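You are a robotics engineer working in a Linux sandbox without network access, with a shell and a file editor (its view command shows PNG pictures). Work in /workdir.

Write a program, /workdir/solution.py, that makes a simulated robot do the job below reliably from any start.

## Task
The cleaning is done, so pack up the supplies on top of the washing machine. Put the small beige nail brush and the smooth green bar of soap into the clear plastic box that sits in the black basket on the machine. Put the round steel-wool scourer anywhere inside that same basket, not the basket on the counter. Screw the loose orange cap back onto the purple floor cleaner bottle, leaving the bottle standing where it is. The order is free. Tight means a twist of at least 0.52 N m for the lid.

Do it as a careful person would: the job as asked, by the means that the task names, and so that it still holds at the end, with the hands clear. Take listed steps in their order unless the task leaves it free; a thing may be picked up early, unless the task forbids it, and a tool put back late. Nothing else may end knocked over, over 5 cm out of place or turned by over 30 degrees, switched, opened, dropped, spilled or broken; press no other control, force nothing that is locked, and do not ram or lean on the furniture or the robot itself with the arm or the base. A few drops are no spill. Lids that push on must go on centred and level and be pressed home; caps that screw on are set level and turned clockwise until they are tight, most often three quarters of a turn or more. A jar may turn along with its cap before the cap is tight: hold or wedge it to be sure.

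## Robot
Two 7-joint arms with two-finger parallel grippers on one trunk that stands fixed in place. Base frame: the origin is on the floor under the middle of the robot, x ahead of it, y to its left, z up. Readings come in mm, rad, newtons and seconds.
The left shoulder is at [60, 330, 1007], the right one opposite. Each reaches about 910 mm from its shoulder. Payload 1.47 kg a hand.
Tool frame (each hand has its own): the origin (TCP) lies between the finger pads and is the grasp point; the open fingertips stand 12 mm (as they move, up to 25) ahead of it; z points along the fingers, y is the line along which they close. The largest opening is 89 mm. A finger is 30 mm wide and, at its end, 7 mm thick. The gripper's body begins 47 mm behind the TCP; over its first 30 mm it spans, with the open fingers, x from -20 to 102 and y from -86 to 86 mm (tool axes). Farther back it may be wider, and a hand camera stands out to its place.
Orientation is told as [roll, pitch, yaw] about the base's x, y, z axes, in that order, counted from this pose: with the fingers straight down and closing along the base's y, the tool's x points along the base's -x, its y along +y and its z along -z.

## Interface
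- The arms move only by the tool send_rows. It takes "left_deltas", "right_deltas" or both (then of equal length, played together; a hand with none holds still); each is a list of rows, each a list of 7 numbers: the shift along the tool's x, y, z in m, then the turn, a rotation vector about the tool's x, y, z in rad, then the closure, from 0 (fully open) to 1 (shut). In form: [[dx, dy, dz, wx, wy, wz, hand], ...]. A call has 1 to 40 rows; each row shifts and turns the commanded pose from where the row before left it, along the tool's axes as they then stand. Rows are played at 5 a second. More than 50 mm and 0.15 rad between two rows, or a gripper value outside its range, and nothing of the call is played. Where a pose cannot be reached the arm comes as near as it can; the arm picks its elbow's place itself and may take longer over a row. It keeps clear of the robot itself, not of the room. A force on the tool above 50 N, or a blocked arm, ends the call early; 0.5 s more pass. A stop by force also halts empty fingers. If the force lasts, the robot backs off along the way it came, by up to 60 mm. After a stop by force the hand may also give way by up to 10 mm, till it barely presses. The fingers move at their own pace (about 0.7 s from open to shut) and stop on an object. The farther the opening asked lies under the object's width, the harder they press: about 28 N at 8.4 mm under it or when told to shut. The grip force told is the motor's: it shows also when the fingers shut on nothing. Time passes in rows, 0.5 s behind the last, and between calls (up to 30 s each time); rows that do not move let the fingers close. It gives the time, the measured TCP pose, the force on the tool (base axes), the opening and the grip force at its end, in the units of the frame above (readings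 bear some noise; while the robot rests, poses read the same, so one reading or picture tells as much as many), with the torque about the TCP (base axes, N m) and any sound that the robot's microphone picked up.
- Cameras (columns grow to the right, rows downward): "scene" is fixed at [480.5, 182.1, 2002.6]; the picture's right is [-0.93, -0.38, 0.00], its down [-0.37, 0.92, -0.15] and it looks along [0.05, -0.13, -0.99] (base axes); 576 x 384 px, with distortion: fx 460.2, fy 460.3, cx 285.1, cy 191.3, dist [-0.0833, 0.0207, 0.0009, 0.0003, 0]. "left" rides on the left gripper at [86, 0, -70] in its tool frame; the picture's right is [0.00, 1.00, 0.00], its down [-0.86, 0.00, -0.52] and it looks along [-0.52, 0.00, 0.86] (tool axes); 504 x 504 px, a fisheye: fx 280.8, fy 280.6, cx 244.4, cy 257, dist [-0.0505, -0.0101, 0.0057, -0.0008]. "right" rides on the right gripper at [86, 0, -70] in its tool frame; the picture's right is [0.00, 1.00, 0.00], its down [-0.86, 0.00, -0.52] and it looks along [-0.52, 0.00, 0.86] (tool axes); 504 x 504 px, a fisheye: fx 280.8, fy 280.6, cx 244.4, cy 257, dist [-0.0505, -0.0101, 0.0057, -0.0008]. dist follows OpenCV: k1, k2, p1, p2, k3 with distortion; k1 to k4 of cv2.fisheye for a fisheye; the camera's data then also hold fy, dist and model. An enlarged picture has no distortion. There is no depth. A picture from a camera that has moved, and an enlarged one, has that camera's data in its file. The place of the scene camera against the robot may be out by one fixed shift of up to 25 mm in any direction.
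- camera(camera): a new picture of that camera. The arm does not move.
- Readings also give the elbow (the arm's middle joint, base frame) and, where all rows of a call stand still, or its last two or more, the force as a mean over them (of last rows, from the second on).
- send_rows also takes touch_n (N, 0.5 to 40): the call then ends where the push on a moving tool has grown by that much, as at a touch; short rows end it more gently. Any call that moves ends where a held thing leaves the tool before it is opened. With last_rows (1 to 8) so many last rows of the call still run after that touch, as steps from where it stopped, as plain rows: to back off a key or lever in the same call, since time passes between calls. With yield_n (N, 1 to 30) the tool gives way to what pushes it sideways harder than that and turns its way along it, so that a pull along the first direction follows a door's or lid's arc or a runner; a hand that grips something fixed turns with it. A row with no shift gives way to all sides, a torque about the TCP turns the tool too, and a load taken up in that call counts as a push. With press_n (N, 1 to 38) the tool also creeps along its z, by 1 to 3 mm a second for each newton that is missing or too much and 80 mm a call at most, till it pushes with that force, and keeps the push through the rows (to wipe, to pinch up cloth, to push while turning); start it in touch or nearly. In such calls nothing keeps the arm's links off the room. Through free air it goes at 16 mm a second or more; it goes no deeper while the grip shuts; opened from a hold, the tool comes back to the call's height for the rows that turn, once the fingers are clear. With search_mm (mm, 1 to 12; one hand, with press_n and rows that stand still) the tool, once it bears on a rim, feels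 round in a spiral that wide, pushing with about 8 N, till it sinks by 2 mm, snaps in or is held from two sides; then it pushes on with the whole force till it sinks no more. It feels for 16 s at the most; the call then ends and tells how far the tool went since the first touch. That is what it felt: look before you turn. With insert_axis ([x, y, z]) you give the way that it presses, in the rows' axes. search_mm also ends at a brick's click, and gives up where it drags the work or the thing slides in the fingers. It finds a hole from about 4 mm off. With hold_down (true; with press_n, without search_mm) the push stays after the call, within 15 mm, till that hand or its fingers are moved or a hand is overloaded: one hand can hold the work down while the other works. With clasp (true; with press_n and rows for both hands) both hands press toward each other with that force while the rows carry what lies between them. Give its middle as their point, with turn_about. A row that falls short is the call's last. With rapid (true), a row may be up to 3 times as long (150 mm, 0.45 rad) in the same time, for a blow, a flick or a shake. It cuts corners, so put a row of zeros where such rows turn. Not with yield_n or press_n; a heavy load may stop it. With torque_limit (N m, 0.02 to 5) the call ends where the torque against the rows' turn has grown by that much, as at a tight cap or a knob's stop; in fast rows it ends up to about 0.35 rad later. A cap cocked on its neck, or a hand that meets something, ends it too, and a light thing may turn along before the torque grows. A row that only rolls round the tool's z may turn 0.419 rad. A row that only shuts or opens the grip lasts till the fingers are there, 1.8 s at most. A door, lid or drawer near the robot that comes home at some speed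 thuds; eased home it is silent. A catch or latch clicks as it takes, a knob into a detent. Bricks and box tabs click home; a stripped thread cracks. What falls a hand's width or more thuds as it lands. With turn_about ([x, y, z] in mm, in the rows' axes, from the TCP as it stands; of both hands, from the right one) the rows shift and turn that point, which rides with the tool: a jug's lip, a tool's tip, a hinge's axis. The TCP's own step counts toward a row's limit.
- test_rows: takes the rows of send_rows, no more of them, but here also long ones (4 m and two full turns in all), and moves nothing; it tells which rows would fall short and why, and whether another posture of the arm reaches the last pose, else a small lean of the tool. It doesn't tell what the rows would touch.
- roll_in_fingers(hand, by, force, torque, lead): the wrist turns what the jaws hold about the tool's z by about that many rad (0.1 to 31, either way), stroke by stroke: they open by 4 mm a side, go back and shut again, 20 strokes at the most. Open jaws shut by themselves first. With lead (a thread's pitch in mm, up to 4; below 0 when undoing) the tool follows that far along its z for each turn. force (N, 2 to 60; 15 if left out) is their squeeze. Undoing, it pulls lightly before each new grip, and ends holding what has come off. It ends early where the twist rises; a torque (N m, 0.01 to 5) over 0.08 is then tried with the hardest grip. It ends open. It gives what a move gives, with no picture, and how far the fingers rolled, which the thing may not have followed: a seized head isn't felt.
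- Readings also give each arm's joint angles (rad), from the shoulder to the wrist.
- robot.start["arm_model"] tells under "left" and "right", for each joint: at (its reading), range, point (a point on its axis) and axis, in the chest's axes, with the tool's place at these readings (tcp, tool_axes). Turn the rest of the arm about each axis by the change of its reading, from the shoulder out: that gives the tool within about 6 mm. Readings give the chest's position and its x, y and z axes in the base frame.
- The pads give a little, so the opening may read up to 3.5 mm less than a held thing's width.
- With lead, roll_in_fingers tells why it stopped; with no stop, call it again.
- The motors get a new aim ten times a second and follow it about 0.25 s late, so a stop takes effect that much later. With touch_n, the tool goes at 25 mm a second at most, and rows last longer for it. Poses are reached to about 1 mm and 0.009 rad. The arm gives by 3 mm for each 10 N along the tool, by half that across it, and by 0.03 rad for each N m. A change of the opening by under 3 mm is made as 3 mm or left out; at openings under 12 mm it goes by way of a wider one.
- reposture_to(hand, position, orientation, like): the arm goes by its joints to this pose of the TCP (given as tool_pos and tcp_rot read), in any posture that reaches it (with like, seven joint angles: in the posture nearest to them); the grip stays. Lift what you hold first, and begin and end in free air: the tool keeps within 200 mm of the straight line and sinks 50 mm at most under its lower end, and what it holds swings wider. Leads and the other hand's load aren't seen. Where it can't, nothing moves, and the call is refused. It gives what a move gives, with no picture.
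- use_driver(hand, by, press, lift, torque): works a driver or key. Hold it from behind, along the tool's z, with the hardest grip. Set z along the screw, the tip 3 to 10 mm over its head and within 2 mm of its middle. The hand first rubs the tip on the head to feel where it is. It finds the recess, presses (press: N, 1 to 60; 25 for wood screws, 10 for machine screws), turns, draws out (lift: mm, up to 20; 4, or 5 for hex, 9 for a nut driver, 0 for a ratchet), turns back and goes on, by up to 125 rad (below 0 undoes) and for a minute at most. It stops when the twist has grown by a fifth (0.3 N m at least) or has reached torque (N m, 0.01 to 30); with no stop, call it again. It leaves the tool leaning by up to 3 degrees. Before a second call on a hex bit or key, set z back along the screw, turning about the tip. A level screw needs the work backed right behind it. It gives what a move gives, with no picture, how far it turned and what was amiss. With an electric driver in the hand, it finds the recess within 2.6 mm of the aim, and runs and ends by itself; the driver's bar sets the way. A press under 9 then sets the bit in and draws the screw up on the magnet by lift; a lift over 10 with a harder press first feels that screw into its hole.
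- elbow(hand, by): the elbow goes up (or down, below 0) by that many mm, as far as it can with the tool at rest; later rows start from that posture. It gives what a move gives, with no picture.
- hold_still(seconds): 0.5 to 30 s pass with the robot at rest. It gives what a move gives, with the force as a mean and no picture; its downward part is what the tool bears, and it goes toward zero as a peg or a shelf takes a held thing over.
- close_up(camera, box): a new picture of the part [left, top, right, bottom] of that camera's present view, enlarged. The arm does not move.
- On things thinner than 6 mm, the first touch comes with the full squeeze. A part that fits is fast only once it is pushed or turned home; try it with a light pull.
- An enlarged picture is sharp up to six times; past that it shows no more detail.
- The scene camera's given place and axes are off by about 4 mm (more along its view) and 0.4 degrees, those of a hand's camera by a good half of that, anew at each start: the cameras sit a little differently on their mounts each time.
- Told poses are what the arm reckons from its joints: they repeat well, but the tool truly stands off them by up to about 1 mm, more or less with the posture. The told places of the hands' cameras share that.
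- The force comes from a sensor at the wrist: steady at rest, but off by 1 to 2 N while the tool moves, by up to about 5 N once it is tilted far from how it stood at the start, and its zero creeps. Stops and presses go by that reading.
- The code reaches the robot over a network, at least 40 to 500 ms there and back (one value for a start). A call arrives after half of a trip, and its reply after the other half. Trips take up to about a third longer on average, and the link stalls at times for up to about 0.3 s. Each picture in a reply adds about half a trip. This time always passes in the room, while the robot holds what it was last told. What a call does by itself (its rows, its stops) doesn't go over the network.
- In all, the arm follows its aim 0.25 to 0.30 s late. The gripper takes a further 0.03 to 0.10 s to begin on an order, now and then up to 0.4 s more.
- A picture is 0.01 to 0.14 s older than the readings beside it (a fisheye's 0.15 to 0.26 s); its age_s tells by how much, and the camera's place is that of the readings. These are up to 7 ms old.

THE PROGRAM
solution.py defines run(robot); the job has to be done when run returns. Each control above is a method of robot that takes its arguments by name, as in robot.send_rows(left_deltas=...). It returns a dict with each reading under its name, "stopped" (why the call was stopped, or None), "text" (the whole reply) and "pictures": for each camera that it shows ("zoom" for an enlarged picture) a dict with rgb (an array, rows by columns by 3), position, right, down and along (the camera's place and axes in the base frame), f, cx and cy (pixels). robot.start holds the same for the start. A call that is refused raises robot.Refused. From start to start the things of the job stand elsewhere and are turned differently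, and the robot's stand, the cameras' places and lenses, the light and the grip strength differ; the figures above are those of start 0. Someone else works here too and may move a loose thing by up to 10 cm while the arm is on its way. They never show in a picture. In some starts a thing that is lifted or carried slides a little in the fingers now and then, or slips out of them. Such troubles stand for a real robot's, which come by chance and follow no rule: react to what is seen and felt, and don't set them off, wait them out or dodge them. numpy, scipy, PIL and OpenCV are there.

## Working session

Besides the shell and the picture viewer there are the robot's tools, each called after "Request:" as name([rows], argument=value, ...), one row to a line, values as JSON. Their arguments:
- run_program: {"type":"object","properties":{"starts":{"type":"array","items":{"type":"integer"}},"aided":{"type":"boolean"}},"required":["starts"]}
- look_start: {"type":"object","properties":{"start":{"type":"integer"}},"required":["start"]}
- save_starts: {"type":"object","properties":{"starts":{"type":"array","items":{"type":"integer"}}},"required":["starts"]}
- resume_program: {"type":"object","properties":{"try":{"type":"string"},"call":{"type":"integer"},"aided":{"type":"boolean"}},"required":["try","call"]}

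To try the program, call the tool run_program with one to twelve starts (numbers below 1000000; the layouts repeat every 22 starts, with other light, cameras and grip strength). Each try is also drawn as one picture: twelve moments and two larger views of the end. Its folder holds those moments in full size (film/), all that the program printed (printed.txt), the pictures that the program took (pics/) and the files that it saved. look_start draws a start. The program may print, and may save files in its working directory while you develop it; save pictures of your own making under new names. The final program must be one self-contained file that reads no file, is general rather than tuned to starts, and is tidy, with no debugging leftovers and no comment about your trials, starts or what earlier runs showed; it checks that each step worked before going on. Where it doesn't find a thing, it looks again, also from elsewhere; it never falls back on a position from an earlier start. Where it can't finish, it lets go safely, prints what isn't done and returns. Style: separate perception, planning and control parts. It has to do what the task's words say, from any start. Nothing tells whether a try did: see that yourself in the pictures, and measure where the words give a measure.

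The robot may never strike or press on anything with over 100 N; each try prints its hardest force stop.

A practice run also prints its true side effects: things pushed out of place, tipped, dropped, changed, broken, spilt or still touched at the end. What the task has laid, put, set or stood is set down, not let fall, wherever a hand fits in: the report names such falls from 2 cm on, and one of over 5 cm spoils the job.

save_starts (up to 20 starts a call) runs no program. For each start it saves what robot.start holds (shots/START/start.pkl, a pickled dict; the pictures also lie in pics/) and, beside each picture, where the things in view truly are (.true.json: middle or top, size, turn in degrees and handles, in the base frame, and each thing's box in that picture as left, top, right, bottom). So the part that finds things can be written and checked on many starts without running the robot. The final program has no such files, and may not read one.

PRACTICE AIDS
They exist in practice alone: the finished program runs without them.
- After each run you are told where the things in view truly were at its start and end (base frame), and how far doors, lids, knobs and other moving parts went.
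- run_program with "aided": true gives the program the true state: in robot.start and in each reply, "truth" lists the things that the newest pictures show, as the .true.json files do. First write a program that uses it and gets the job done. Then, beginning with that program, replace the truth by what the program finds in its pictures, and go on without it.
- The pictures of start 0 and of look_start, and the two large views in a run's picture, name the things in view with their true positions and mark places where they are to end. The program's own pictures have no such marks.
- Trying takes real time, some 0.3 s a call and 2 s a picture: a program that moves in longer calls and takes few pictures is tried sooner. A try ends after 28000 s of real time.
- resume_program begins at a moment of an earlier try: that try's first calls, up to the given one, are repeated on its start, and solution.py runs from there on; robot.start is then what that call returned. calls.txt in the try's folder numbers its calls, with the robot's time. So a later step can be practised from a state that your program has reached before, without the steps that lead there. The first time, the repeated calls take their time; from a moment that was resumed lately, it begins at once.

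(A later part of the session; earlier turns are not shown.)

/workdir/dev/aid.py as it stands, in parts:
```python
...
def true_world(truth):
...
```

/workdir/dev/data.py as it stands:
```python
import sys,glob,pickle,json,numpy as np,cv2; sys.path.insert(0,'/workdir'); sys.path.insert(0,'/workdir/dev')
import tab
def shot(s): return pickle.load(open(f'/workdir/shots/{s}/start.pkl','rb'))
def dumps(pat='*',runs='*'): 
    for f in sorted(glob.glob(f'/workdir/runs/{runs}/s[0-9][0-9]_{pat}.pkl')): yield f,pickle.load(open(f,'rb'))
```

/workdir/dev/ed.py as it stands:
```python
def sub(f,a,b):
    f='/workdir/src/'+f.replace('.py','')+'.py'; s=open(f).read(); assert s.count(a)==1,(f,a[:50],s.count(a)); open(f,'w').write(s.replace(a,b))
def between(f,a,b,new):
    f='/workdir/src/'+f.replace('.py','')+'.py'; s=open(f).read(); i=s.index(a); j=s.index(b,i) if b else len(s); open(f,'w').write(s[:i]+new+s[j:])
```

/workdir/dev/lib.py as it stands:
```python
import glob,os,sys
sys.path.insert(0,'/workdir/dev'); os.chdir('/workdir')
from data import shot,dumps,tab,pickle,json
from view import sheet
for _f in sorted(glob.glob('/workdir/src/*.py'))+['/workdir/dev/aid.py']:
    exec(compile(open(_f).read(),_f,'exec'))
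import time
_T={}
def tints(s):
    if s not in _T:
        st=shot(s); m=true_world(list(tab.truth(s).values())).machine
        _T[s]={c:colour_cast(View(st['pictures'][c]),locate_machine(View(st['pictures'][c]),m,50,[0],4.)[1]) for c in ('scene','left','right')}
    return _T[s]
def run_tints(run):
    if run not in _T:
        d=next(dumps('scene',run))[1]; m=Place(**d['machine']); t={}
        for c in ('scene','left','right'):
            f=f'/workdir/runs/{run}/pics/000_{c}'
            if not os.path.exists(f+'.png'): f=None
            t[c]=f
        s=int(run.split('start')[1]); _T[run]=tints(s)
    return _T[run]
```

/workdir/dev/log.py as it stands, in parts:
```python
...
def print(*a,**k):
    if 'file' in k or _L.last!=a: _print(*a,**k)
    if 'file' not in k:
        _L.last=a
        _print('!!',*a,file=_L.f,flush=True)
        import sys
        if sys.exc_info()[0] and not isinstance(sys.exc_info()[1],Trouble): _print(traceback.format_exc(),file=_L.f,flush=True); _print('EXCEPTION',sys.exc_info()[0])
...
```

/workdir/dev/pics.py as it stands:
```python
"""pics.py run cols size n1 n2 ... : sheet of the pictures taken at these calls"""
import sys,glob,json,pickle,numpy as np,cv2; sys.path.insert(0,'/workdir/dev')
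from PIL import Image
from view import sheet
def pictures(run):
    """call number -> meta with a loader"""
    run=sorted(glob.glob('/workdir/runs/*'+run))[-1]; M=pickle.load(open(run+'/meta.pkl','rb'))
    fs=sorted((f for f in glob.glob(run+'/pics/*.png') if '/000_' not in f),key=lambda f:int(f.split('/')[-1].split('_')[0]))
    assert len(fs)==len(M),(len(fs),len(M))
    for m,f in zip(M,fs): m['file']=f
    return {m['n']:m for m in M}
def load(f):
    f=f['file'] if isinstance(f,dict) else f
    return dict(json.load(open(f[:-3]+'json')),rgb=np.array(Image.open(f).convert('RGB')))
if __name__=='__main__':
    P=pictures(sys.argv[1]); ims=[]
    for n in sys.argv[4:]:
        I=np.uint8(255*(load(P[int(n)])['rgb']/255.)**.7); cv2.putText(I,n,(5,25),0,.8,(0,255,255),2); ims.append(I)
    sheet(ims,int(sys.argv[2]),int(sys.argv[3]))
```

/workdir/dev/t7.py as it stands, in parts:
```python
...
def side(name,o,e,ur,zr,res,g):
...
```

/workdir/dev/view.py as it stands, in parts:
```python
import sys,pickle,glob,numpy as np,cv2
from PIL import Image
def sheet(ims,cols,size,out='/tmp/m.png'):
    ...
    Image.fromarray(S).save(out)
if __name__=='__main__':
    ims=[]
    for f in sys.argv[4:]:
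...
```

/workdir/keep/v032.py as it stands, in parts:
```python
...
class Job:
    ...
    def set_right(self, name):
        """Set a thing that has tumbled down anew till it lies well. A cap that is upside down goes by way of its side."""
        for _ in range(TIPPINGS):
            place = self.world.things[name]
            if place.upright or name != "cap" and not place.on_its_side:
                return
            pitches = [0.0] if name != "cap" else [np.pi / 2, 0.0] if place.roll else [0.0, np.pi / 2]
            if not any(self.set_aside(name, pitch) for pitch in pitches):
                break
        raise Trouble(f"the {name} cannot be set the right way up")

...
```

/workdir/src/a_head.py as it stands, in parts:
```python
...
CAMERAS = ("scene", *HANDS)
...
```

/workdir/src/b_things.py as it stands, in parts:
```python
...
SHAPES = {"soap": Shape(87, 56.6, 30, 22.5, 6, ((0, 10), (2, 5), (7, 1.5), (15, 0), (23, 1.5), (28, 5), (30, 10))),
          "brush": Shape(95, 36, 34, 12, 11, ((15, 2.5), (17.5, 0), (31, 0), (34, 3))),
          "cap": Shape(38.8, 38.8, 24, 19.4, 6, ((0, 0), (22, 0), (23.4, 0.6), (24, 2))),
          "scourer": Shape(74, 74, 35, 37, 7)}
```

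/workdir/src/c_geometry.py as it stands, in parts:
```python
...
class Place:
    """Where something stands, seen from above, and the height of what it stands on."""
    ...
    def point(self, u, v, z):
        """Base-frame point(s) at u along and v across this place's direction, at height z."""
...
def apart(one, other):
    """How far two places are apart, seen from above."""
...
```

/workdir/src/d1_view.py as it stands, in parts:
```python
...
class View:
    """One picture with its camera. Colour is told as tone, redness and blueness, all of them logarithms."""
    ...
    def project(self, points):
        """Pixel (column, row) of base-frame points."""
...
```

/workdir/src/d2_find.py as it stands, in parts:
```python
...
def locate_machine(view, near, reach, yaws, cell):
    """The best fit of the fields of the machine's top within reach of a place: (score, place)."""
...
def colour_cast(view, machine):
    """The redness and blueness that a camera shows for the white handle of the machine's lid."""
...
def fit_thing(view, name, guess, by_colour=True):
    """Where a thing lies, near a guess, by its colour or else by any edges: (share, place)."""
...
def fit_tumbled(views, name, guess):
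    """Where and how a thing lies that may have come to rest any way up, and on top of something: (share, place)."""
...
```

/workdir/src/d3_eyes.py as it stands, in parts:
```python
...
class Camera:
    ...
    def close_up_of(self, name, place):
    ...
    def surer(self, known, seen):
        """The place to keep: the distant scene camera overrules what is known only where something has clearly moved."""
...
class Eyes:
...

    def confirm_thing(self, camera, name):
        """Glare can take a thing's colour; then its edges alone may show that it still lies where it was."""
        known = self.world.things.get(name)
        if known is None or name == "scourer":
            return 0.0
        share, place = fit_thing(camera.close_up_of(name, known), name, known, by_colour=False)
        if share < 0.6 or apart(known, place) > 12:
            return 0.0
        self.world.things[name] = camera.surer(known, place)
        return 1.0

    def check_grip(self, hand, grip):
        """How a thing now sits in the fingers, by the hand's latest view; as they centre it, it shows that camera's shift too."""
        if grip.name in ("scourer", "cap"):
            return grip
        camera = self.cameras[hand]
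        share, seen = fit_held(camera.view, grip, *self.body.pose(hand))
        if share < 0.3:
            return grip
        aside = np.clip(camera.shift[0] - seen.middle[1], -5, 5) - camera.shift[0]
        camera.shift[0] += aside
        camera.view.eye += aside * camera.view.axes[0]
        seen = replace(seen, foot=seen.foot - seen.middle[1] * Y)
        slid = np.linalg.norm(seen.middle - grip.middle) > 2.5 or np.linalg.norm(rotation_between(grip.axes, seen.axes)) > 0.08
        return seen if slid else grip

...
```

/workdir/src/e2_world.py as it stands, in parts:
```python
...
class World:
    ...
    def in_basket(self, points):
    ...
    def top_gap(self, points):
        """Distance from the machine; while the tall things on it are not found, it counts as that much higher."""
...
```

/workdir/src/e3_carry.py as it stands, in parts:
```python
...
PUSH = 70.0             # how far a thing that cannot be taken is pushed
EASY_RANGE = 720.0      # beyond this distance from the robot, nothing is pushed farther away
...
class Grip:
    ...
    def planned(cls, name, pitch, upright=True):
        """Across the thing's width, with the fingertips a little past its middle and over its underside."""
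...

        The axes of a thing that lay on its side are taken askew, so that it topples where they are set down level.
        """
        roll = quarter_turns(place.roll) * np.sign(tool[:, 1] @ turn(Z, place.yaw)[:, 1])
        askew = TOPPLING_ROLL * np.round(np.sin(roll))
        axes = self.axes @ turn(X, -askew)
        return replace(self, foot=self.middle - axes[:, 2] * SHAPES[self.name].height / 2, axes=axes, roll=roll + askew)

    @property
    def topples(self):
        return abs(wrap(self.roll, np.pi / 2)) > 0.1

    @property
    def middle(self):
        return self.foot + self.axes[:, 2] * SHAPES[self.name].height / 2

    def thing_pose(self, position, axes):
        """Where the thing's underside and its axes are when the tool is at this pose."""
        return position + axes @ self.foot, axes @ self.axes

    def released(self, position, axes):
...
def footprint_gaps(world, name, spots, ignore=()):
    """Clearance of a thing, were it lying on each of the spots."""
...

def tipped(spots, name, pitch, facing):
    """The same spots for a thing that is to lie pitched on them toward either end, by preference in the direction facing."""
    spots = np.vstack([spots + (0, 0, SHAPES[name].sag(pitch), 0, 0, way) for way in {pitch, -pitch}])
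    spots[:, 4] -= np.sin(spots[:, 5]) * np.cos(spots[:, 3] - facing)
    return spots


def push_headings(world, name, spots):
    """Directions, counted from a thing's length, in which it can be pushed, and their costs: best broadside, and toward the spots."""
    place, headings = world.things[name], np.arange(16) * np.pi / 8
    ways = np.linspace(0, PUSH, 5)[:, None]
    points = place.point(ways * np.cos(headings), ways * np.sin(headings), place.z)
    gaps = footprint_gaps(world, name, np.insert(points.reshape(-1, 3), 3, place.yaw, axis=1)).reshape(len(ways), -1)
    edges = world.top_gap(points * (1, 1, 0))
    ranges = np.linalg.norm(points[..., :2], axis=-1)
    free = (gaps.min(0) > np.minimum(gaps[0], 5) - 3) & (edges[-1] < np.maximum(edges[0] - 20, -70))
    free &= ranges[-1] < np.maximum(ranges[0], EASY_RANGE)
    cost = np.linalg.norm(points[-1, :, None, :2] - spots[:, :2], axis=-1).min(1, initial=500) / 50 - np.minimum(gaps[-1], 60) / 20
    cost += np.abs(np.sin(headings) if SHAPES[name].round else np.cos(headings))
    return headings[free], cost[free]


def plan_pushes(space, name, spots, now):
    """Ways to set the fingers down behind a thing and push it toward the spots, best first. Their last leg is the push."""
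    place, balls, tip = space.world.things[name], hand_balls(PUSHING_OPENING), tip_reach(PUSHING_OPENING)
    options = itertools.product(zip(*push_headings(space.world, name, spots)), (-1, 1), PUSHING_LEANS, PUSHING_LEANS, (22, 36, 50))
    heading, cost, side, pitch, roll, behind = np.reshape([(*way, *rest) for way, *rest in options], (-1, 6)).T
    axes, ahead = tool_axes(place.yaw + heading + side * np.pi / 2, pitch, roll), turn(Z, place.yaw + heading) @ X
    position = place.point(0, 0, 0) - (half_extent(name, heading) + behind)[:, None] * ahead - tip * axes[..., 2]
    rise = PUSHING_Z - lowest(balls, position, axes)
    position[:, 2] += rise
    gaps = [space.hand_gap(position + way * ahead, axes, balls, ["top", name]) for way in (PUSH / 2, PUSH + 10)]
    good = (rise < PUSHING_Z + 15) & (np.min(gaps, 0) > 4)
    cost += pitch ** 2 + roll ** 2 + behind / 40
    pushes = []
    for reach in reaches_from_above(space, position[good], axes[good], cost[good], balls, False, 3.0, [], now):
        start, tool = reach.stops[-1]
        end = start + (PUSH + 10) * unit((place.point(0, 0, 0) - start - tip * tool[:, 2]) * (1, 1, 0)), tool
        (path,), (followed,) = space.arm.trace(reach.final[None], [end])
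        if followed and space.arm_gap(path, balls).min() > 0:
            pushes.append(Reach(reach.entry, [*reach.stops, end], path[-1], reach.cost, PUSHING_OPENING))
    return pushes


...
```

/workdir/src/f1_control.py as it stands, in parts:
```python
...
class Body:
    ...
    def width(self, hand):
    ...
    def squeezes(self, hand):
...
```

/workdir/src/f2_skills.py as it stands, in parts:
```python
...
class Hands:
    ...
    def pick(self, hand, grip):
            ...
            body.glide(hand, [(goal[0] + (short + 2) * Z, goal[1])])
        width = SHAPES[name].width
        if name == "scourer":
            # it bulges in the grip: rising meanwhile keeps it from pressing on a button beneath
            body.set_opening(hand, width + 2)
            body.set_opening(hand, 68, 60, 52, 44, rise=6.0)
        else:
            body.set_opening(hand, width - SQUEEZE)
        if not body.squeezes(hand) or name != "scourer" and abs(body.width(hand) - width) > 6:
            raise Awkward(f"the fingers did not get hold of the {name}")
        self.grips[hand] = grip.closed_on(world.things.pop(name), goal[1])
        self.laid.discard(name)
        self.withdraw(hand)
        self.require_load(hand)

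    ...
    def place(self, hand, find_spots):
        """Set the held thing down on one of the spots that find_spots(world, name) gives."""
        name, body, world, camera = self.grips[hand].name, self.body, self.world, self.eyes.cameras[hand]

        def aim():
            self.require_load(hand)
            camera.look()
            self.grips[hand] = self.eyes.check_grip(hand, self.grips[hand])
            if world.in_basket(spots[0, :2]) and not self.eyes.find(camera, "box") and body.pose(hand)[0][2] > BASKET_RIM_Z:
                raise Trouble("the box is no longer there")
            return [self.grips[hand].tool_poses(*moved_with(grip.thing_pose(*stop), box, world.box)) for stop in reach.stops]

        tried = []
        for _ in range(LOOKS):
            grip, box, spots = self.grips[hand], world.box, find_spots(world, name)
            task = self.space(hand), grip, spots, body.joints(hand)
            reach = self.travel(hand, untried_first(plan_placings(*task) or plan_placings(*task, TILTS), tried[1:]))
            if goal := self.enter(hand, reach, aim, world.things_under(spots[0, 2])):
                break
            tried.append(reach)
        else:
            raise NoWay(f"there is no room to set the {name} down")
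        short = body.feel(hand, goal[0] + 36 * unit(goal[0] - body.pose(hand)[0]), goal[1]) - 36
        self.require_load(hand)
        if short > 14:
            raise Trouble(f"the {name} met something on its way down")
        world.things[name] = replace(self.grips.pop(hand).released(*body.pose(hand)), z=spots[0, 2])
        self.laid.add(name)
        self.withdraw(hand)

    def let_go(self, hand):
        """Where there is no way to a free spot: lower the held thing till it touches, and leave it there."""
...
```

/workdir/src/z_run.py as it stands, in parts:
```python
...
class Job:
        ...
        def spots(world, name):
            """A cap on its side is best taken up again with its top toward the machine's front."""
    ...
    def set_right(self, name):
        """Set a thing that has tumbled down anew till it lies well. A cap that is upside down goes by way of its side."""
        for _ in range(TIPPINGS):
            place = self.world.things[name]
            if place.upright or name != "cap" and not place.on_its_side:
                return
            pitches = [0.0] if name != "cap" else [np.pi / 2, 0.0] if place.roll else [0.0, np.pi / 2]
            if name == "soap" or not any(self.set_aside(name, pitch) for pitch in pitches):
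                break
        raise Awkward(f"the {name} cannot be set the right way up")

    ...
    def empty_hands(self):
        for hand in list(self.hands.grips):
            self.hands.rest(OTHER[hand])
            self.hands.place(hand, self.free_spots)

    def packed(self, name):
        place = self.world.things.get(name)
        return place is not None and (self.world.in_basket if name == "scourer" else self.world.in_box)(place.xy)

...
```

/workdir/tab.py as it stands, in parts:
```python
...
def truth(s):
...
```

```bash
cd /workdir; grep -A60 "^DROP brush" runs/034_start177/log.txt | grep -v "1 views" | cut -c1-150 | head -42; echo; grep -A28 "^DROP cap" runs/034_start177/log.txt | grep -v "repost\|send_r" | cut -c1-150;  echo; grep -A28 "^DROP cap" runs/034_start203/log.txt | grep -v "repost\|send_r" | cut -c1-150; grep -n "MOVED\|PUSH\|plan_pushes" runs/034_start204/log.txt runs/034_start182/log.txt | cut -c1-220
```

```text
DROP brush [([495.0, -14.0, 861.0], 135)]
!! Trouble: dropped
RECOVER
  #159 t206 hold_s r  [ 689.1 -203.2  994.2] w 61.2 0.1 F [-0.1, 0.0, -0.1] 0.04 
    find box by scene #160 (713 95 37) err (1 -2 -0) tilt None z 858 
    find bottle by scene #161 (397 189 -0) err (3 -1 -0) tilt 2 z 975 
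SEEK ['brush']
    find brush by right #163 NOT FOUND 
    find brush by left #168 (488 -4 93) err (-7 10 3) tilt 135 z 861 
    find brush by scene #176 NOT FOUND 
REST left
  #177 t213 repost r  [ 610.5  -91.  1468.1] w 61.2 0.0 F [0.0, -0.2, -0.2] 0.05 
  #178 t215 repost r  [ 395.4   40.7 1036.1] w 61.2 0.0 F [-0.1, 0.1, 0.0] 0.0 
  #179 t216 send_r r  [ 397.4   41.3 1035.5] w 61.2 0.0 F [0.0, -0.5, 0.1] 0.04 
  #182 t219 send_r r  [ 343.1  -88.3 1035.6] w 61.2 0.1 F [0.2, -0.2, 0.1] 0.02 
  #185 t221 send_r r  [ 481.7 -106.9 1036.7] w 61.2 0.1 F [-0.2, -0.2, 0.3] 0.01 
    fit_tumbled brush 3 views #187 share 0.57 pitch -0 roll -143 yaw 90 z 856 err [-3. -0. 12.] tilt 143 true 135 
    fit_scourer 0.33 (386 -15) 
    find scourer by right #189 (386 -15 0) err (-3 -3 0) tilt 0 z 868 
    inspect done 
    plan_grip brush left -30 2.6s
REST right
  #190 t229 repost r  [ 335.  -442.5 1367. ] w 61.2 0.0 F [-0.1, 0.0, -0.1] 0.01 
  #191 t230 repost r  [ 195.6 -563.9 1289.2] w 61.2 0.0 F [0.0, 0.1, 0.1] 0.01 
PICK left brush -30
  #192 t234 repost l  [ 472.2   -7.1 1069.9] w 62.3 0.1 F [0.0, 0.0, 0.6] -0.03 
    fit_thing 0.40 (496 -12) 
    fit_thing 0.39 (491 -12) 
    fit_thing 0.39 (491 -12) 
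    fit_thing 0.23 (574 268) 
    fit_thing 0.67 (496 -12) 
    find brush by left #198 (496 -12 90) err (1 2 -0) tilt 135 z 861 
    find bottle by left #199 (395 190 -1) err (1 0 -1) tilt 2 z 975 
  #200 t239 send_r l  [496.2 -20.3 939.3] w 62.3 0.1 F [0.1, 0.2, 0.9] -0.02 
    fit_thing 0.44 (497 -13) 
    fit_thing 0.43 (495 -14) 
    fit_thing 0.42 (495 -14) 
    fit_thing 0.36 (368 86) 
    fit_thing 0.64 (497 -13) 
    find brush by left #206 (497 -13 90) err (2 1 -0) tilt 135 z 861 
    find bottle by left #206 NOT FOUND 
  #207 t242 send_r l  [497.2 -21.9 938.5] w 62.3 0.0 F [0.1, 0.2, 0.7] -0.02 

DROP cap []
!! Trouble: dropped
RECOVER
  #29 t40 hold_s r  [ 195.2 -564.  1289.9] w 88.9 0.1 F [-0.1, -0.1, 0.1] 0.0 
    find box by scene #30 (710 91 37) err (-3 -5 0) tilt None z 858 
    find bottle by scene #31 (397 189 -0) err (3 -1 -0) tilt 2 z 975 
SEEK ['cap']
    find cap by left #32 NOT FOUND 
    fit_tumbled cap 1 views #34 share 0.24 pitch 117 roll 0 yaw 66 z 861 err [ 147. -152.    1.] tilt 117 true 106 
    find cap by right #34 NOT FOUND 
    fit_tumbled cap 1 views #36 share 0.91 pitch 87 roll 0 yaw -89 z 858 err [378.  22.  -2.] tilt 87 true 106 
    find cap by scene #36 (923 -58 -89) err (378 22 0) tilt 106 z 872 
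REST left
REST right
SET_ASIDE cap 0.0
    plan_grip cap right None 
    plan_grip cap left None 
SET_ASIDE cap 1.5707963267948966
    plan_grip cap right None 
    plan_grip cap left None 
!! Trouble: the cap cannot be set the right way up
RECOVER
  #39 t49 hold_s r  [ 195.1 -564.1 1289.9] w 88.9 0.1 F [-0.3, -0.2, 0.2] 0.0 
    find box by scene #40 (710 91 37) err (-3 -5 0) tilt None z 858 
    find bottle by scene #41 (397 189 -0) err (3 -1 -0) tilt 2 z 975 
SEEK ['cap']
    find cap by left #42 NOT FOUND 

DROP cap []
!! Trouble: dropped
RECOVER
  #32 t49 hold_s r  [ 194.8 -564.1 1290.1] w 88.9 0.1 F [0.0, 0.3, -0.1] -0.01 
    find box by scene #33 (761 131 96) err (-3 -2 -1) tilt None z 858 
    find bottle by scene #34 (507 158 79) err (2 0 -3) tilt 0 z 974 
SEEK ['cap']
    find cap by left #35 NOT FOUND 
    find cap by right #36 NOT FOUND 
    fit_tumbled cap 1 views #38 share 0.84 pitch 102 roll 0 yaw -86 z 859 err [ 59. -27.   1.] tilt 102 true 90 
    find cap by scene #38 (1018 -145 -86) err (59 -27 0) tilt 90 z 870 
REST left
REST right
SET_ASIDE cap 0.0
    plan_grip cap right None 
    plan_grip cap left None 
SET_ASIDE cap 1.5707963267948966
    plan_grip cap right None 
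    plan_grip cap left None 
!! Trouble: the cap cannot be set the right way up
RECOVER
  #41 t60 hold_s r  [ 194.9 -564.1 1290.1] w 88.9 0.1 F [-0.1, -0.1, 0.2] -0.01 
    find box by scene #42 (761 131 96) err (-3 -2 -1) tilt None z 858 
    find bottle by scene #43 (507 158 79) err (2 0 -3) tilt 0 z 974 
SEEK ['cap']
    find cap by left #44 NOT FOUND 
    find cap by right #45 NOT FOUND 
runs/034_start204/log.txt:151:  ** MOVED scourer [451. -44. 867.] [422. -39. 868.] -179.0 178.0 0
runs/034_start204/log.txt:250:    plan_pushes soap right 58 (array([ 413.1, -113.7,  891. ]), array([490.5, -93.5, 891. ]), [-0.48, 0.31, -0.82]) 
runs/034_start204/log.txt:251:PUSH right soap 
runs/034_start204/log.txt:364:  ** MOVED scourer [412. -37. 867.] [350. -56.  34.] 178.0 -134.0 69
runs/034_start204/log.txt:368:  ** MOVED scourer [350. -56.  34.] [310. -55.  17.] -134.0 -151.0 0
runs/034_start204/log.txt:422:  ** MOVED brush [ 652. -136.  867.] [707. -90. 867.] 98.0 95.0 180
runs/034_start204/log.txt:502:  ** MOVED soap [470. -73. 865.] [460. -78. 865.] 90.0 89.0 11
runs/034_start204/log.txt:629:    plan_pushes soap right 63 (array([392.8, -69.2, 888.6]), array([472.8, -69.9, 888.6]), [-0.0, -0.42, -0.91]) 
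runs/034_start204/log.txt:630:PUSH right soap 
runs/034_start182/log.txt:193:    plan_pushes cap right 51 (array([499.3,   0.6, 885.5]), array([573. , -30.6, 885.5]), [0.0, 0.0, -1.0]) 
runs/034_start182/log.txt:194:PUSH right cap 
runs/034_start182/log.txt:310:  ** MOVED soap [805. 118. 878.] [809. 116. 873.] 71.0 73.0 11
runs/034_start182/log.txt:381:  ** MOVED brush [673. -61. 874.] [669. -66. 867.] 149.0 154.0 180
runs/034_start182/log.txt:447:  ** MOVED cap [548. -21. 860.] [548. -43. 860.] 72.0 99.0 129
runs/034_start182/log.txt:562:    plan_pushes brush left 7 (array([628.3, -30.6, 890.1]), array([593.3,  41.3, 890.1]), [0.5, 0.58, -0.64]) 
runs/034_start182/log.txt:563:PUSH left brush 
runs/034_start182/log.txt:646:    plan_pushes brush left 0 [] 
runs/034_start182/log.txt:649:    plan_pushes brush right 0 [] 
runs/034_start182/log.txt:671:    plan_pushes brush left 0 [] 
runs/034_start182/log.txt:674:    plan_pushes brush right 0 [] 
runs/034_start182/log.txt:694:    plan_pushes brush left 0 [] 
runs/034_start182/log.txt:697:    plan_pushes brush right 0 [] 
runs/034_start182/log.txt:719:    plan_pushes brush left 0 [] 
runs/034_start182/log.txt:722:    plan_pushes brush right 0 [] 
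runs/034_start182/log.txt:780:    plan_pushes cap right 67 (array([494.7, -40. , 885.5]), array([574.7, -40.2, 885.5]), [0.0, 0.0, -1.0]) 
runs/034_start182/log.txt:781:PUSH right cap 
runs/034_start182/log.txt:867:  ** MOVED box [762. 118. 858.] [766. 123. 858.] 177.0 176.0 None
runs/034_start182/log.txt:868:  ** MOVED basket [766. 142. 923.] [771. 148. 923.] 177.0 176.0 0
runs/034_start182/log.txt:876:  ** MOVED brush [597. 114. 867.] [591. 119. 867.] 101.0 92.0 0
runs/034_start182/log.txt:877:  ** MOVED box [766. 123. 858.] [749. 127. 875.] 176.0 167.0 None
runs/034_start182/log.txt:878:  ** MOVED basket [771. 148. 923.] [754. 141. 941.] 176.0 170.0 7
runs/034_start182/log.txt:1000:    plan_pushes cap right 56 (array([570.2,  -5.5, 891. ]), array([612.8, -73.3, 891. ]), [0.56, -0.1, -0.82]) 
runs/034_start182/log.txt:1001:PUSH right cap 
```

```bash
cd /workdir; grep -A66 "^DROP brush" runs/034_start177/log.txt | tail -24 | grep -v "1 views" | cut -c1-150 | head -8; echo; sed -n '135,152p;330,366p' runs/034_start204/log.txt | grep -v "1 views\|fit_" | cut -c1-170; echo; sed -n '545,578p;852,878p' runs/034_start182/log.txt | grep -v "1 views" | cut -c1-170
```

```text
    find brush by left #198 (496 -12 90) err (1 2 -0) tilt 135 z 861 
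    find bottle by left #199 (395 190 -1) err (1 0 -1) tilt 2 z 975 
  #200 t239 send_r l  [496.2 -20.3 939.3] w 62.3 0.1 F [0.1, 0.2, 0.9] -0.02 
    fit_thing 0.44 (497 -13) 
    fit_thing 0.43 (495 -14) 
    fit_thing 0.42 (495 -14) 
    fit_thing 0.36 (368 86) 
    fit_thing 0.64 (497 -13) 

PICK left soap -20
  #120 t200 repost l  [ 488.6 -209.7  986.6] w 58.0 0.0 F [0.4, -0.2, -0.3] -0.04 
    find soap by left #122 (488 -209 91) err (-1 2 -1) tilt 5 z 868 
  #123 t204 send_r l  [ 488.5 -211.1  985.5] w 85.2 0.0 F [-0.1, 0.1, -0.2] -0.01 
  #124 t206 send_r l  [ 487.6 -204.1  930.5] w 85.2 0.0 F [0.4, -0.2, 0.1] -0.04 
    find soap by left #126 (488 -209 91) err (-1 2 -1) tilt 5 z 868 
  #127 t208 send_r l  [ 488.3 -204.8  930.9] w 85.2 0.1 F [0.4, 0.2, -0.5] -0.02 
  #128 t210 send_r l {'touch_n': 3} [ 487.3 -204.   879.5] w 85.2 0.0 F [0.5, -0.2, 0.1] -0.04 
  #129 t212 send_r l  [ 488.  -204.6  880.4] w 54.9 24.5 F [0.0, -0.9, 0.9] -0.04 
  #130 t215 send_r l  [ 488.7 -209.6  986. ] w 54.9 25.2 F [0.5, -0.4, -1.2] -0.05 
  #131 t217 send_r l  [ 495.2  -62.7 1003.9] w 54.9 24.0 F [0.4, -0.3, -1.7] -0.02 
  #132 t219 send_r l  [ 494.6  -63.6 1004.2] w 80.0 0.1 F [0.3, 0.0, -0.6] -0.03 
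  #133 t221 hold_s r  [ 195.1 -564.  1290.2] w 84.0 0.0 F [-0.2, 0.2, 0.0] 0.0 
  #134 t224 send_r l  [ 488.8 -210.3  986.4] w 80.0 0.1 F [0.6, 0.0, 0.1] -0.02 
  ** MOVED scourer [451. -44. 867.] [422. -39. 868.] -179.0 178.0 0
DROP soap [([477.0, -82.0, 867.0], 4)]
  #290 t455 send_r l  [485.9 -72.1 890.1] w 84.4 0.0 F [0.5, -0.3, 0.1] -0.04 
  #291 t458 send_r l  [482.  -75.8 981.4] w 84.4 0.0 F [0.1, -0.3, -0.4] -0.03 
    find box by scene #292 (757 113 177) err (-4 -4 -0) tilt None z 858 
    find bottle by scene #292 NOT FOUND 
SEEK ['soap']
    find soap by left #294 (471 -72 86) err (-2 1 0) tilt 3 z 866 
REST left
  #295 t462 repost l  [ 330.3  329.3 1290. ] w 84.4 0.2 F [0.5, -0.2, -0.4] -0.01 
  #296 t465 repost r  [ 354.7 -533.2 1444.7] w 14.4 0.0 F [-1.2, 0.2, -0.9] 0.01 
  #297 t468 repost r  [ 477.6 -174.6 1030.1] w 14.4 0.1 F [0.6, 0.3, 0.0] 0.03 
  #298 t469 send_r r  [ 478.4 -173.8 1029.9] w 14.4 0.0 F [0.6, 0.3, 0.1] 0.03 
  #301 t473 send_r r  [ 615.3 -154.7 1029. ] w 14.4 0.1 F [0.6, 0.4, -0.2] 0.04 
  #304 t476 send_r r  [ 563.2  -26.8 1029.1] w 14.4 0.1 F [1.0, 0.2, 0.1] 0.02 
    find scourer by right #308 (411 -43 0) err (-1 -6 0) tilt 0 z 867 
    inspect done 
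    plan_grip soap left 10 1.0s
REST right
  #309 t482 repost r  [ 561.  -394.  1308.9] w 14.4 0.1 F [-0.5, 0.3, -0.8] -0.03 
  #310 t484 repost r  [ 195.4 -563.2 1290. ] w 14.4 0.0 F [0.2, 0.2, 0.1] 0.0 
PICK left soap 10
  #311 t487 repost l  [463.2 -59.4 991.3] w 84.4 0.0 F [0.1, -0.3, -0.1] -0.04 
    find soap by left #313 (471 -71 87) err (-2 2 1) tilt 3 z 866 
    find bottle by left #314 (444 154 108) err (-2 3 3) tilt 0 z 974 
  #315 t491 send_r l  [481.7 -74.6 935.7] w 84.4 0.1 F [0.4, -0.7, 0.1] -0.04 
    find soap by left #317 (471 -72 88) err (-2 1 2) tilt 3 z 866 
    find bottle by left #318 (444 154 108) err (-2 3 3) tilt 0 z 974 
  #319 t494 send_r l  [481.6 -74.8 935.5] w 84.4 0.1 F [0.3, -0.4, -0.1] -0.03 
  #320 t497 send_r l {'touch_n': 3} [481.6 -74.8 887.7] w 84.4 0.1 F [0.0, 0.1, 1.5] -0.01 stopped in row 10 (left hand): TOUCH
  #321 t498 send_r l  [481.  -74.  889.2] w 84.4 0.0 F [0.4, -0.5, 0.3] -0.04 
  ** MOVED scourer [412. -37. 867.] [350. -56.  34.] 178.0 -134.0 69
  #322 t499 send_r l  [482.5 -74.1 891.6] w 45.2 1.5 F [1.8, -0.7, 3.8] -0.02 
!! Trouble: the fingers did not get hold of the soap

    find box by scene #454 (761 117 177) err (0 -0 -0) tilt None z 858 
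    find bottle by scene #455 (449 152 109) err (1 1 0) tilt 0 z 974 
SEEK ['brush']
    find brush by right #457 (612 45 116) err (2 -2 0) tilt 0 z 867 
REST right
  #458 t668 repost r  [ 660.8 -347.3 1288.1] w 66.4 0.0 F [-0.4, 1.8, 0.3] -0.21 
  #459 t672 repost r  [ 195.2 -564.4 1289.1] w 66.4 0.1 F [0.2, 1.2, 0.1] 0.01 
  #460 t674 repost l  [ 605.   146.5 1189.5] w 61.2 0.0 F [-1.1, -0.3, -0.1] 0.06 
  #461 t675 send_r l  [ 605.5  147.1 1189.6] w 61.2 0.0 F [-1.0, 0.0, 0.0] 0.04 
  #464 t678 send_r l  [ 466.6  128.3 1189.4] w 61.2 0.1 F [-1.2, -0.2, -0.1] 0.05 
  #467 t681 send_r l  [ 520.9   -0.5 1190.2] w 61.2 0.1 F [-0.8, -0.3, 0.1] 0.04 
    fit_tumbled brush 3 views #469 share 0.58 pitch 0 roll -0 yaw 116 z 850 err [ 1. -0.  0.] tilt 0 true 0 
    find cap by left #471 (547 -43 -179) err (-1 -1 0) tilt 128 z 860 
    inspect done 
REST right
    plan_pushes brush left 7 (array([628.3, -30.6, 890.1]), array([593.3,  41.3, 890.1]), [0.5, 0.58, -0.64]) 
PUSH left brush 
  #472 t685 send_r l  [ 521.3    0.  1189.7] w 13.7 0.1 F [-0.9, -0.1, 0.2] 0.04 
  #473 t688 repost l  [ 475.9 -140.6 1105.5] w 13.7 0.0 F [-0.5, -0.1, -0.4] 0.01 
  #474 t689 repost l  [629.1 -30.1 995.6] w 13.7 0.0 F [-0.9, -0.5, 0.5] -0.01 
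  #475 t691 send_r l  [627.9 -30.5 939.8] w 13.7 0.0 F [-0.3, -0.1, 0.6] 0.01 
  #476 t694 send_r l {'touch_n': 3} [627.8 -30.4 889.9] w 13.7 0.0 F [-0.6, -0.1, 0.4] 0.0 
  #477 t698 send_r l {'touch_n': 6} [592.8  40.7 889.5] w 13.7 0.0 F [-0.5, -0.2, 0.4] 0.0 
  #478 t700 send_r l  [592.9  40.6 889.5] w 13.7 0.0 F [-0.5, -0.1, 0.3] -0.01 
  #479 t703 send_r l  [629.  -30.4 996.3] w 13.7 0.0 F [-0.6, -0.2, 0.5] -0.01 
SEEK ['brush']
    find brush by left #483 NOT FOUND 
    find brush by right #707 (589 96 -80) err (-8 -18 -1) tilt 0 z 867 
    inspect done 1.3s
SET_ASIDE cap 1.5707963267948966
    plan_grip cap left None 
    plan_grip cap right -55 1.2s
REST left
  #708 t980 repost l  [ 330.7  329.1 1289.6] w 80.0 0.0 F [-1.3, -0.2, 0.6] -0.01 
PICK right cap -55
  #709 t982 repost r  [ 567.9 -344.1 1216.2] w 25.6 0.1 F [-0.4, 1.7, 0.1] -0.15 
  #710 t985 repost r  [ 606.7    5.5 1061.3] w 25.6 0.1 F [-0.6, 2.1, 0.7] -0.19 
    fit_thing 0.53 (634 30) 
    find cap by right #712 (634 30 -89) err (3 -4 0) tilt 180 z 862 
    find bottle by right #713 (449 148 112) err (1 -3 3) tilt 0 z 974 
  #714 t988 send_r r  [ 606.8    5.4 1061.4] w 46.8 0.1 F [-0.5, 2.0, 0.7] -0.18 
  ** MOVED box [762. 118. 858.] [766. 123. 858.] 177.0 176.0 None
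  ** MOVED basket [766. 142. 923.] [771. 148. 923.] 177.0 176.0 0
  #715 t991 send_r r  [630.4  17.9 930.9] w 46.8 0.0 F [-0.8, 1.8, -0.3] -0.18 
    fit_thing 0.82 (634 30) 
    find cap by right #717 (634 30 -89) err (3 -4 0) tilt 180 z 862 
    find bottle by right #717 NOT FOUND 
  #718 t993 send_r r  [630.3  15.4 932.2] w 46.8 0.0 F [-0.5, 1.9, 0.4] -0.16 
  #719 t996 send_r r {'touch_n': 3} [630.2  17.  881.2] w 46.8 0.1 F [-0.4, 2.0, 0.5] -0.15 
  #720 t998 send_r r  [630.3  16.9 881.3] w 40.4 27.4 F [-0.5, 1.6, 0.6] -0.15 
  ** MOVED brush [597. 114. 867.] [591. 119. 867.] 101.0 92.0 0
  ** MOVED box [766. 123. 858.] [749. 127. 875.] 176.0 167.0 None
  ** MOVED basket [771. 148. 923.] [754. 141. 941.] 176.0 170.0 7
```

```bash
cd /workdir; for r in 019 020 021 022 023 032; do for d in runs/${r}_*; do awk -v d=$(basename $d) '/left the tool/{s=NR} /\*\* MOVED/{ if (!s || NR-s>25) print d, $0}' $d/log.txt; done; done | cut -c1-150; ls runs | grep -cE "^(019|020|021|022|023|032)"
```

```text
019_start101   ** MOVED brush [ 690. -210.  867.] [ 682. -211.  867.] 90.0 89.0 0
019_start106   ** MOVED brush [637. -98. 871.] [718. -59. 867.] 120.0 105.0 0
020_start111   ** MOVED brush [ 690. -210.  867.] [ 682. -211.  867.] 90.0 89.0 0
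020_start113   ** MOVED soap [699. 151. 879.] [698. 154. 873.] -156.0 -157.0 11
020_start114   ** MOVED brush [ 690. -210.  867.] [ 681. -210.  867.] 90.0 90.0 0
020_start117   ** MOVED brush [ 690. -210.  867.] [ 680. -210.  867.] 90.0 89.0 0
020_start119   ** MOVED brush [713. -96. 867.] [ 707. -100.  867.] -60.0 -61.0 0
020_start121   ** MOVED brush [ 690. -210.  867.] [ 684. -211.  867.] 90.0 89.0 0
021_start123   ** MOVED brush [ 690. -210.  867.] [ 683. -210.  867.] 90.0 90.0 0
021_start123   ** MOVED scourer [410. -33. 867.] [395.  -6. 868.] 0.0 -2.0 0
021_start125   ** MOVED scourer [412. -87. 869.] [400. -29. 868.] 8.0 5.0 0
021_start125   ** MOVED scourer [400. -29. 868.] [397. -14. 868.] 5.0 5.0 0
021_start126   ** MOVED scourer [450. -72. 869.] [450. -21. 868.] -81.0 -88.0 0
022_start128   ** MOVED brush [770. 157. 875.] [769. 151. 875.] -178.0 176.0 0
022_start135   ** MOVED brush [ 690. -210.  867.] [ 680. -211.  867.] 90.0 90.0 0
022_start136   ** MOVED brush [ 690. -210.  867.] [ 683. -211.  867.] 90.0 89.0 0
022_start139   ** MOVED brush [ 690. -210.  867.] [ 682. -210.  867.] 90.0 89.0 0
023_start139   ** MOVED brush [ 690. -210.  867.] [ 682. -210.  867.] 90.0 89.0 0
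023_start143   ** MOVED brush [ 690. -210.  867.] [ 683. -210.  867.] 90.0 89.0 1
023_start145   ** MOVED brush [ 690. -210.  867.] [ 684. -211.  867.] 90.0 89.0 0
023_start147   ** MOVED scourer [412. -87. 869.] [399. -59. 868.] 8.0 1.0 0
023_start150   ** MOVED brush [639. -95. 871.] [680. -25. 867.] 121.0 111.0 0
023_start150   ** MOVED brush [680. -25. 867.] [687.  -9. 867.] 111.0 111.0 0
032_start187   ** MOVED brush [ 690. -210.  867.] [ 683. -210.  867.] 90.0 89.0 0
032_start189   ** MOVED brush [ 690. -210.  867.] [ 683. -211.  867.] 90.0 90.0 0
032_start191   ** MOVED brush [555. -46. 874.] [547. -47. 867.] 92.0 87.0 180
032_start194   ** MOVED soap [816. 211. 879.] [817. 213. 873.] 167.0 168.0 11
63
```

```bash
cd /workdir; grep -A12 "#207 " runs/034_start177/log.txt | cut -c1-170; grep -E "^DROP" runs/0{27,28,29,30,31,34}*/log.txt | sed 's/runs.//; s/.log.txt//' | awk '{print}' | grep -E "86[01]\.0|\[\]" ; grep -E "^DROP" runs/0{27,28,29,30,31,34}*/log.txt | wc -l
```

```text
  #207 t242 send_r l  [497.2 -21.9 938.5] w 62.3 0.0 F [0.1, 0.2, 0.7] -0.02 
  #208 t244 send_r l {'touch_n': 3} [497.5 -20.7 889.1] w 62.3 0.0 F [0.2, 0.5, 0.8] -0.01 
  #209 t246 send_r l  [495.4 -22.1 889.3] w 44.1 28.2 F [-3.9, 1.1, 1.4] -0.06 
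!! Trouble: the fingers did not get hold of the brush
RECOVER
  #210 t248 hold_s r  [ 195.9 -563.5 1289.4] w 61.2 0.1 F [0.0, -0.4, 0.4] 0.01 
  #211 t250 send_r l  [497.7 -21.3 889.8] w 63.7 0.2 F [-0.2, 0.3, 0.6] -0.04 
  #212 t254 send_r l  [ 472.1   -7.  1069.3] w 63.7 0.0 F [0.3, 0.2, 0.7] -0.02 
    find box by scene #213 (713 95 37) err (1 -2 -0) tilt None z 858 
    find bottle by scene #214 (395 190 -1) err (1 0 -1) tilt 2 z 975 
SEEK ['brush']
    fit_tumbled brush 1 views #216 share 0.60 pitch 0 roll -90 yaw 90 z 856 err [-4.  1. 12.] tilt 90 true 137 
    fit_tumbled brush 1 views #217 share 0.28 pitch 15 roll 80 yaw 12 z 850 err [ 85. 288.   6.] tilt 80 true 137 
027_start165:DROP cap [([489.0, -41.0, 861.0], 40)]
030_start178:DROP cap []
030_start179:DROP cap [([498.0, -32.0, 861.0], 44)]
030_start180:DROP brush []
031_start177:DROP cap [([498.0, -34.0, 861.0], 41)]
034_start177:DROP cap []
034_start177:DROP brush [([495.0, -14.0, 861.0], 135)]
034_start182:DROP cap [([548.0, -26.0, 860.0], 129)]
034_start201:DROP cap [([488.0, -29.0, 860.0], 124)]
034_start202:DROP brush [([495.0, 41.0, 861.0], 136)]
034_start203:DROP cap []
034_start204:DROP brush [([541.0, 36.0, 861.0], 135)]
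034_start205:DROP brush [([495.0, 31.0, 861.0], 135)]
120
```

```bash
cd /workdir/dev; export OMP_NUM_THREADS=1; cat > d44.py <<'EOF'
"""brush in the slot: shares of the fits"""
from lib import *
import pics,re
for run in ('034_start205','034_start202','034_start204','034_start177'):
    P=pics.pictures(run); L=open(f'/workdir/runs/{run}/log.txt').read(); T=run_tints(run); cnt=0
    for n,m in P.items():
        t=[t for t in m['truth'] or [] if t['name']=='nail brush']
        if m['c']!='close_up' or m['k']['camera']=='scene' or not t or t[0]['centre'][2]!=861: continue
        v=View(pics.load(m),np.zeros(3),T[m['k']['camera']]); c=np.array(t[0]['centre'])
        if np.linalg.norm(v.project(c)-v.size/2)>60 or np.linalg.norm(v.eye-c)>330: continue
        cnt+=1
        if cnt>14 or cnt%2: continue
        o=[]
        for z in (856,844):
            for roll in (-135,-106,-145):
                g=Place(c[0]-2,c[1]+2,np.pi/2,z,0,np.radians(roll)); o.append('%.2f/%.2f'%(fit_thing(v,'brush',g)[0],fit_thing(v,'brush',g,False)[0]))
            o.append('|')
        s,p=fit_tumbled([v],'brush',Place(c[0],c[1],np.pi/2,830))
        print(run,n,'d %.0f'%np.linalg.norm(v.eye-c),*o,'tumbled %.2f z %.0f roll %.0f'%(s,p.z,np.degrees(p.roll)))
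EOF
python3 d44.py
```

```text
Traceback (most recent call last):
  File "/workdir/dev/d44.py", line 5, in <module>
    P=pics.pictures(run); L=open(f'/workdir/runs/{run}/log.txt').read(); T=run_tints(run); cnt=0
                                                                           ~~~~~~~~~^^^^^
  File "/workdir/dev/lib.py", line 16, in run_tints
    d=next(dumps('scene',run))[1]; m=Place(**d['machine']); t={}
      ~~~~^^^^^^^^^^^^^^^^^^^^
StopIteration
```

```bash
cd /workdir/dev; export OMP_NUM_THREADS=1; cat data.py | head -30; cat > rt.py <<'EOF'
from lib import *
import pics
def start_tints(run):
    d=f'/workdir/runs/{run}'; M=pickle.load(open(d+'/meta.pkl','rb')); s=int(run.split('start')[1])
    m=true_world(list(tab.truth(s%22).values())).machine; t={}
    for c in CAMERAS:
        v=View(pics.load(f'{d}/pics/000_{c}.png')); t[c]=colour_cast(v,locate_machine(v,m,50,[0],4.)[1])
    return t
EOF
sed -i 's/^from lib import \*/from rt import */; s/run_tints/start_tints/' d44.py; python3 d44.py
```

```text
import sys,glob,pickle,json,numpy as np,cv2; sys.path.insert(0,'/workdir'); sys.path.insert(0,'/workdir/dev')
import tab
def shot(s): return pickle.load(open(f'/workdir/shots/{s}/start.pkl','rb'))
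def dumps(pat='*',runs='*'): 
    for f in sorted(glob.glob(f'/workdir/runs/{runs}/s[0-9][0-9]_{pat}.pkl')): yield f,pickle.load(open(f,'rb'))
034_start205 345 d 210 0.50/0.26 0.43/0.39 0.51/0.30 | 0.62/0.56 0.51/0.43 0.59/0.59 | tumbled 0.55 z 830 roll -90
034_start205 373 d 274 0.47/0.47 0.48/0.48 0.43/0.53 | 0.65/0.64 0.55/0.51 0.59/0.61 | tumbled 0.59 z 841 roll -105
034_start205 399 d 211 0.49/0.27 0.41/0.41 0.51/0.27 | 0.63/0.59 0.50/0.43 0.59/0.59 | tumbled 0.53 z 830 roll -90
034_start205 443 d 211 0.50/0.31 0.42/0.40 0.51/0.30 | 0.63/0.59 0.51/0.43 0.59/0.56 | tumbled 0.55 z 830 roll -90
034_start205 471 d 280 0.46/0.52 0.40/0.37 0.43/0.55 | 0.66/0.65 0.53/0.46 0.60/0.62 | tumbled 0.56 z 830 roll -90
034_start205 497 d 211 0.50/0.25 0.42/0.38 0.51/0.27 | 0.63/0.57 0.51/0.43 0.59/0.55 | tumbled 0.55 z 830 roll -90
034_start205 541 d 211 0.50/0.32 0.42/0.41 0.51/0.30 | 0.63/0.60 0.51/0.43 0.59/0.57 | tumbled 0.55 z 830 roll -90
034_start202 237 d 209 0.50/0.51 0.42/0.36 0.51/0.44 | 0.64/0.57 0.49/0.43 0.60/0.59 | tumbled 0.55 z 830 roll -90
034_start202 298 d 210 0.50/0.28 0.44/0.46 0.51/0.30 | 0.64/0.58 0.50/0.44 0.60/0.58 | tumbled 0.53 z 830 roll -90
034_start202 325 d 292 0.51/0.50 0.46/0.43 0.47/0.58 | 0.68/0.65 0.49/0.47 0.64/0.68 | tumbled 0.57 z 830 roll -90
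034_start202 372 d 209 0.50/0.29 0.41/0.48 0.51/0.29 | 0.65/0.58 0.51/0.46 0.60/0.58 | tumbled 0.53 z 830 roll -90
034_start202 399 d 289 0.52/0.53 0.48/0.39 0.47/0.55 | 0.68/0.66 0.49/0.47 0.64/0.68 | tumbled 0.59 z 842 roll -102
034_start202 430 d 210 0.49/0.30 0.41/0.43 0.51/0.36 | 0.65/0.57 0.50/0.43 0.60/0.60 | tumbled 0.51 z 841 roll -109
034_start202 466 d 211 0.51/0.37 0.43/0.40 0.51/0.43 | 0.63/0.58 0.51/0.44 0.61/0.59 | tumbled 0.53 z 841 roll -117
034_start204 493 d 239 0.54/0.37 0.40/0.14 0.44/0.28 | 0.68/0.61 0.25/0.21 0.60/0.41 | tumbled 0.60 z 855 roll 115
034_start204 495 d 238 0.51/0.32 0.39/0.14 0.44/0.40 | 0.64/0.57 0.25/0.22 0.56/0.38 | tumbled 0.58 z 849 roll 124
034_start204 666 d 202 0.43/0.45 0.41/0.15 0.49/0.53 | 0.39/0.51 0.31/0.15 0.45/0.45 | tumbled 0.56 z 830 roll 102
034_start204 737 d 201 0.43/0.46 0.40/0.16 0.49/0.49 | 0.39/0.47 0.34/0.15 0.45/0.43 | tumbled 0.53 z 830 roll 104
034_start204 778 d 228 0.44/0.36 0.40/0.17 0.41/0.39 | 0.49/0.51 0.23/0.28 0.48/0.41 | tumbled 0.57 z 830 roll 80
034_start204 780 d 228 0.44/0.33 0.39/0.13 0.42/0.35 | 0.47/0.50 0.20/0.24 0.47/0.41 | tumbled 0.57 z 830 roll 76
034_start204 838 d 227 0.45/0.32 0.39/0.16 0.42/0.40 | 0.50/0.46 0.25/0.22 0.47/0.38 | tumbled 0.55 z 830 roll 77
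034_start177 194 d 315 0.40/0.57 0.44/0.50 0.40/0.67 | 0.54/0.67 0.47/0.57 0.50/0.69 | tumbled 0.64 z 830 roll -90
034_start177 196 d 315 0.40/0.57 0.46/0.50 0.40/0.69 | 0.51/0.61 0.48/0.56 0.50/0.70 | tumbled 0.64 z 838 roll -90
034_start177 202 d 184 0.44/0.70 0.42/0.56 0.45/0.58 | 0.60/0.57 0.50/0.53 0.56/0.70 | tumbled 0.58 z 830 roll -90
034_start177 204 d 184 0.44/0.69 0.42/0.52 0.45/0.57 | 0.59/0.55 0.49/0.47 0.56/0.69 | tumbled 0.55 z 830 roll -97
034_start177 216 d 315 0.41/0.58 0.42/0.50 0.40/0.62 | 0.52/0.61 0.49/0.53 0.51/0.73 | tumbled 0.61 z 830 roll -90
034_start177 243 d 302 0.49/0.42 0.38/0.37 0.48/0.45 | 0.52/0.48 0.45/0.39 0.54/0.51 | tumbled 0.56 z 830 roll -90
034_start177 253 d 317 0.44/0.51 0.40/0.43 0.42/0.59 | 0.65/0.59 0.48/0.51 0.62/0.74 | tumbled 0.59 z 830 roll -90
```

```bash
cd /workdir; grep -n "on_its_side" src/*.py dev/*.py; cat > /tmp/e.py <<'EOF'
import sys; sys.path.insert(0,'/workdir/dev')
from ed import *
sub('c_geometry','''    @property
    def on_its_side(self):
        return abs(np.sin(self.roll)) > np.sqrt(0.5)

''','')
sub('e3_carry','''def tipped(spots,''','''def lies_badly(name, place):
    """Whether a thing has to be turned before it goes to its place: a cap that is not upright, or a brush on its side."""
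    return not place.upright if name == "cap" else name == "brush" and abs(np.sin(place.roll)) > 0.5


def tipped(spots,''')
between('e3_carry','def push_headings','def plan_pushes','''def push_headings(world, name, spots):
    """Directions in which a push brings a thing into the open or toward the spots, counted from its length, and their costs."""
    place, headings = world.things[name], np.arange(16) * np.pi / 8
    ways = np.linspace(0, PUSH, 5)[:, None]
    points = place.point(ways * np.cos(headings), ways * np.sin(headings), place.z)
    gaps = footprint_gaps(world, name, np.insert(points.reshape(-1, 3), 3, place.yaw, axis=1)).reshape(len(ways), -1)
    edges, ranges = world.top_gap(points * (1, 1, 0)), np.linalg.norm(points[..., :2], axis=-1)
    cost = np.linalg.norm(points[..., None, :2] - spots[:, :2], axis=-1).min(-1, initial=500) / 50 - np.minimum(gaps, 60) / 20
    good = (gaps.min(0) > np.minimum(gaps[0], 5) - 3) & (edges[-1] < np.maximum(edges[0] - 20, -70))
    good &= (ranges[-1] < np.maximum(ranges[0], EASY_RANGE)) & (cost[-1] < cost[0] + 0.3)
    askew = np.abs(np.sin(headings) if SHAPES[name].round else np.cos(headings))
    return headings[good], (cost[-1] + askew)[good]


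''')
sub('z_run','''            if place.upright or name != "cap" and not place.on_its_side:
                return
''','''            if not lies_badly(name, place):
                return
''')
sub('z_run','''            if name == "soap" or not any(''','''            if not any(''')
sub('z_run','''            self.hands.place(hand, self.free_spots)
''','''            try:
                self.hands.place(hand, self.free_spots)
            except NoWay:
                self.hands.let_go(hand)
''')
sub('f2_skills','''        if not body.squeezes(hand) or name != "scourer" and abs(body.width(hand) - width) > 6:
''','''        if not body.squeezes(hand) or name != "scourer" and abs(body.width(hand) - width) > (6 if planned.upright else 11):
''')
sub('f2_skills','''        if short > 14:
''','''        if short > (14 if world.in_basket(spots[0, :2]) else 24):
''')
between('d3_eyes','    def confirm_thing','    def check_grip','''    def confirm_thing(self, camera, name):
        """Less will show that a thing still lies where it was: in glare its edges alone, and a part of one that has tumbled."""
        known = self.world.things.get(name)
        if known is None or name == "scourer":
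            return 0.0
        view = camera.close_up_of(name, known)
        for by_colour, least_share in [(False, 0.6)] + [(True, 0.35)] * (not known.upright):
            share, place = fit_thing(view, name, known, by_colour)
            if share > least_share and apart(known, place) < 12:
                self.world.things[name] = camera.surer(known, place)
                return 1.0
        return 0.0

''')
EOF
python3 /tmp/e.py; cd dev;  export OMP_NUM_THREADS=1; (python3 d42.py 1 80 > /tmp/a1.txt & python3 d42.py 2 80 > /tmp/a2.txt; wait); tail -qn1 /tmp/a1.txt /tmp/a2.txt
```

```text
src/c_geometry.py:86:    def on_its_side(self):
src/z_run.py:103:            if place.upright or name != "cap" and not place.on_its_side:
{-1: 7, 0: 65, 1: 6, 2: 2}
{-1: 7, 0: 67, 1: 4, 3: 1, 9: 1}
```

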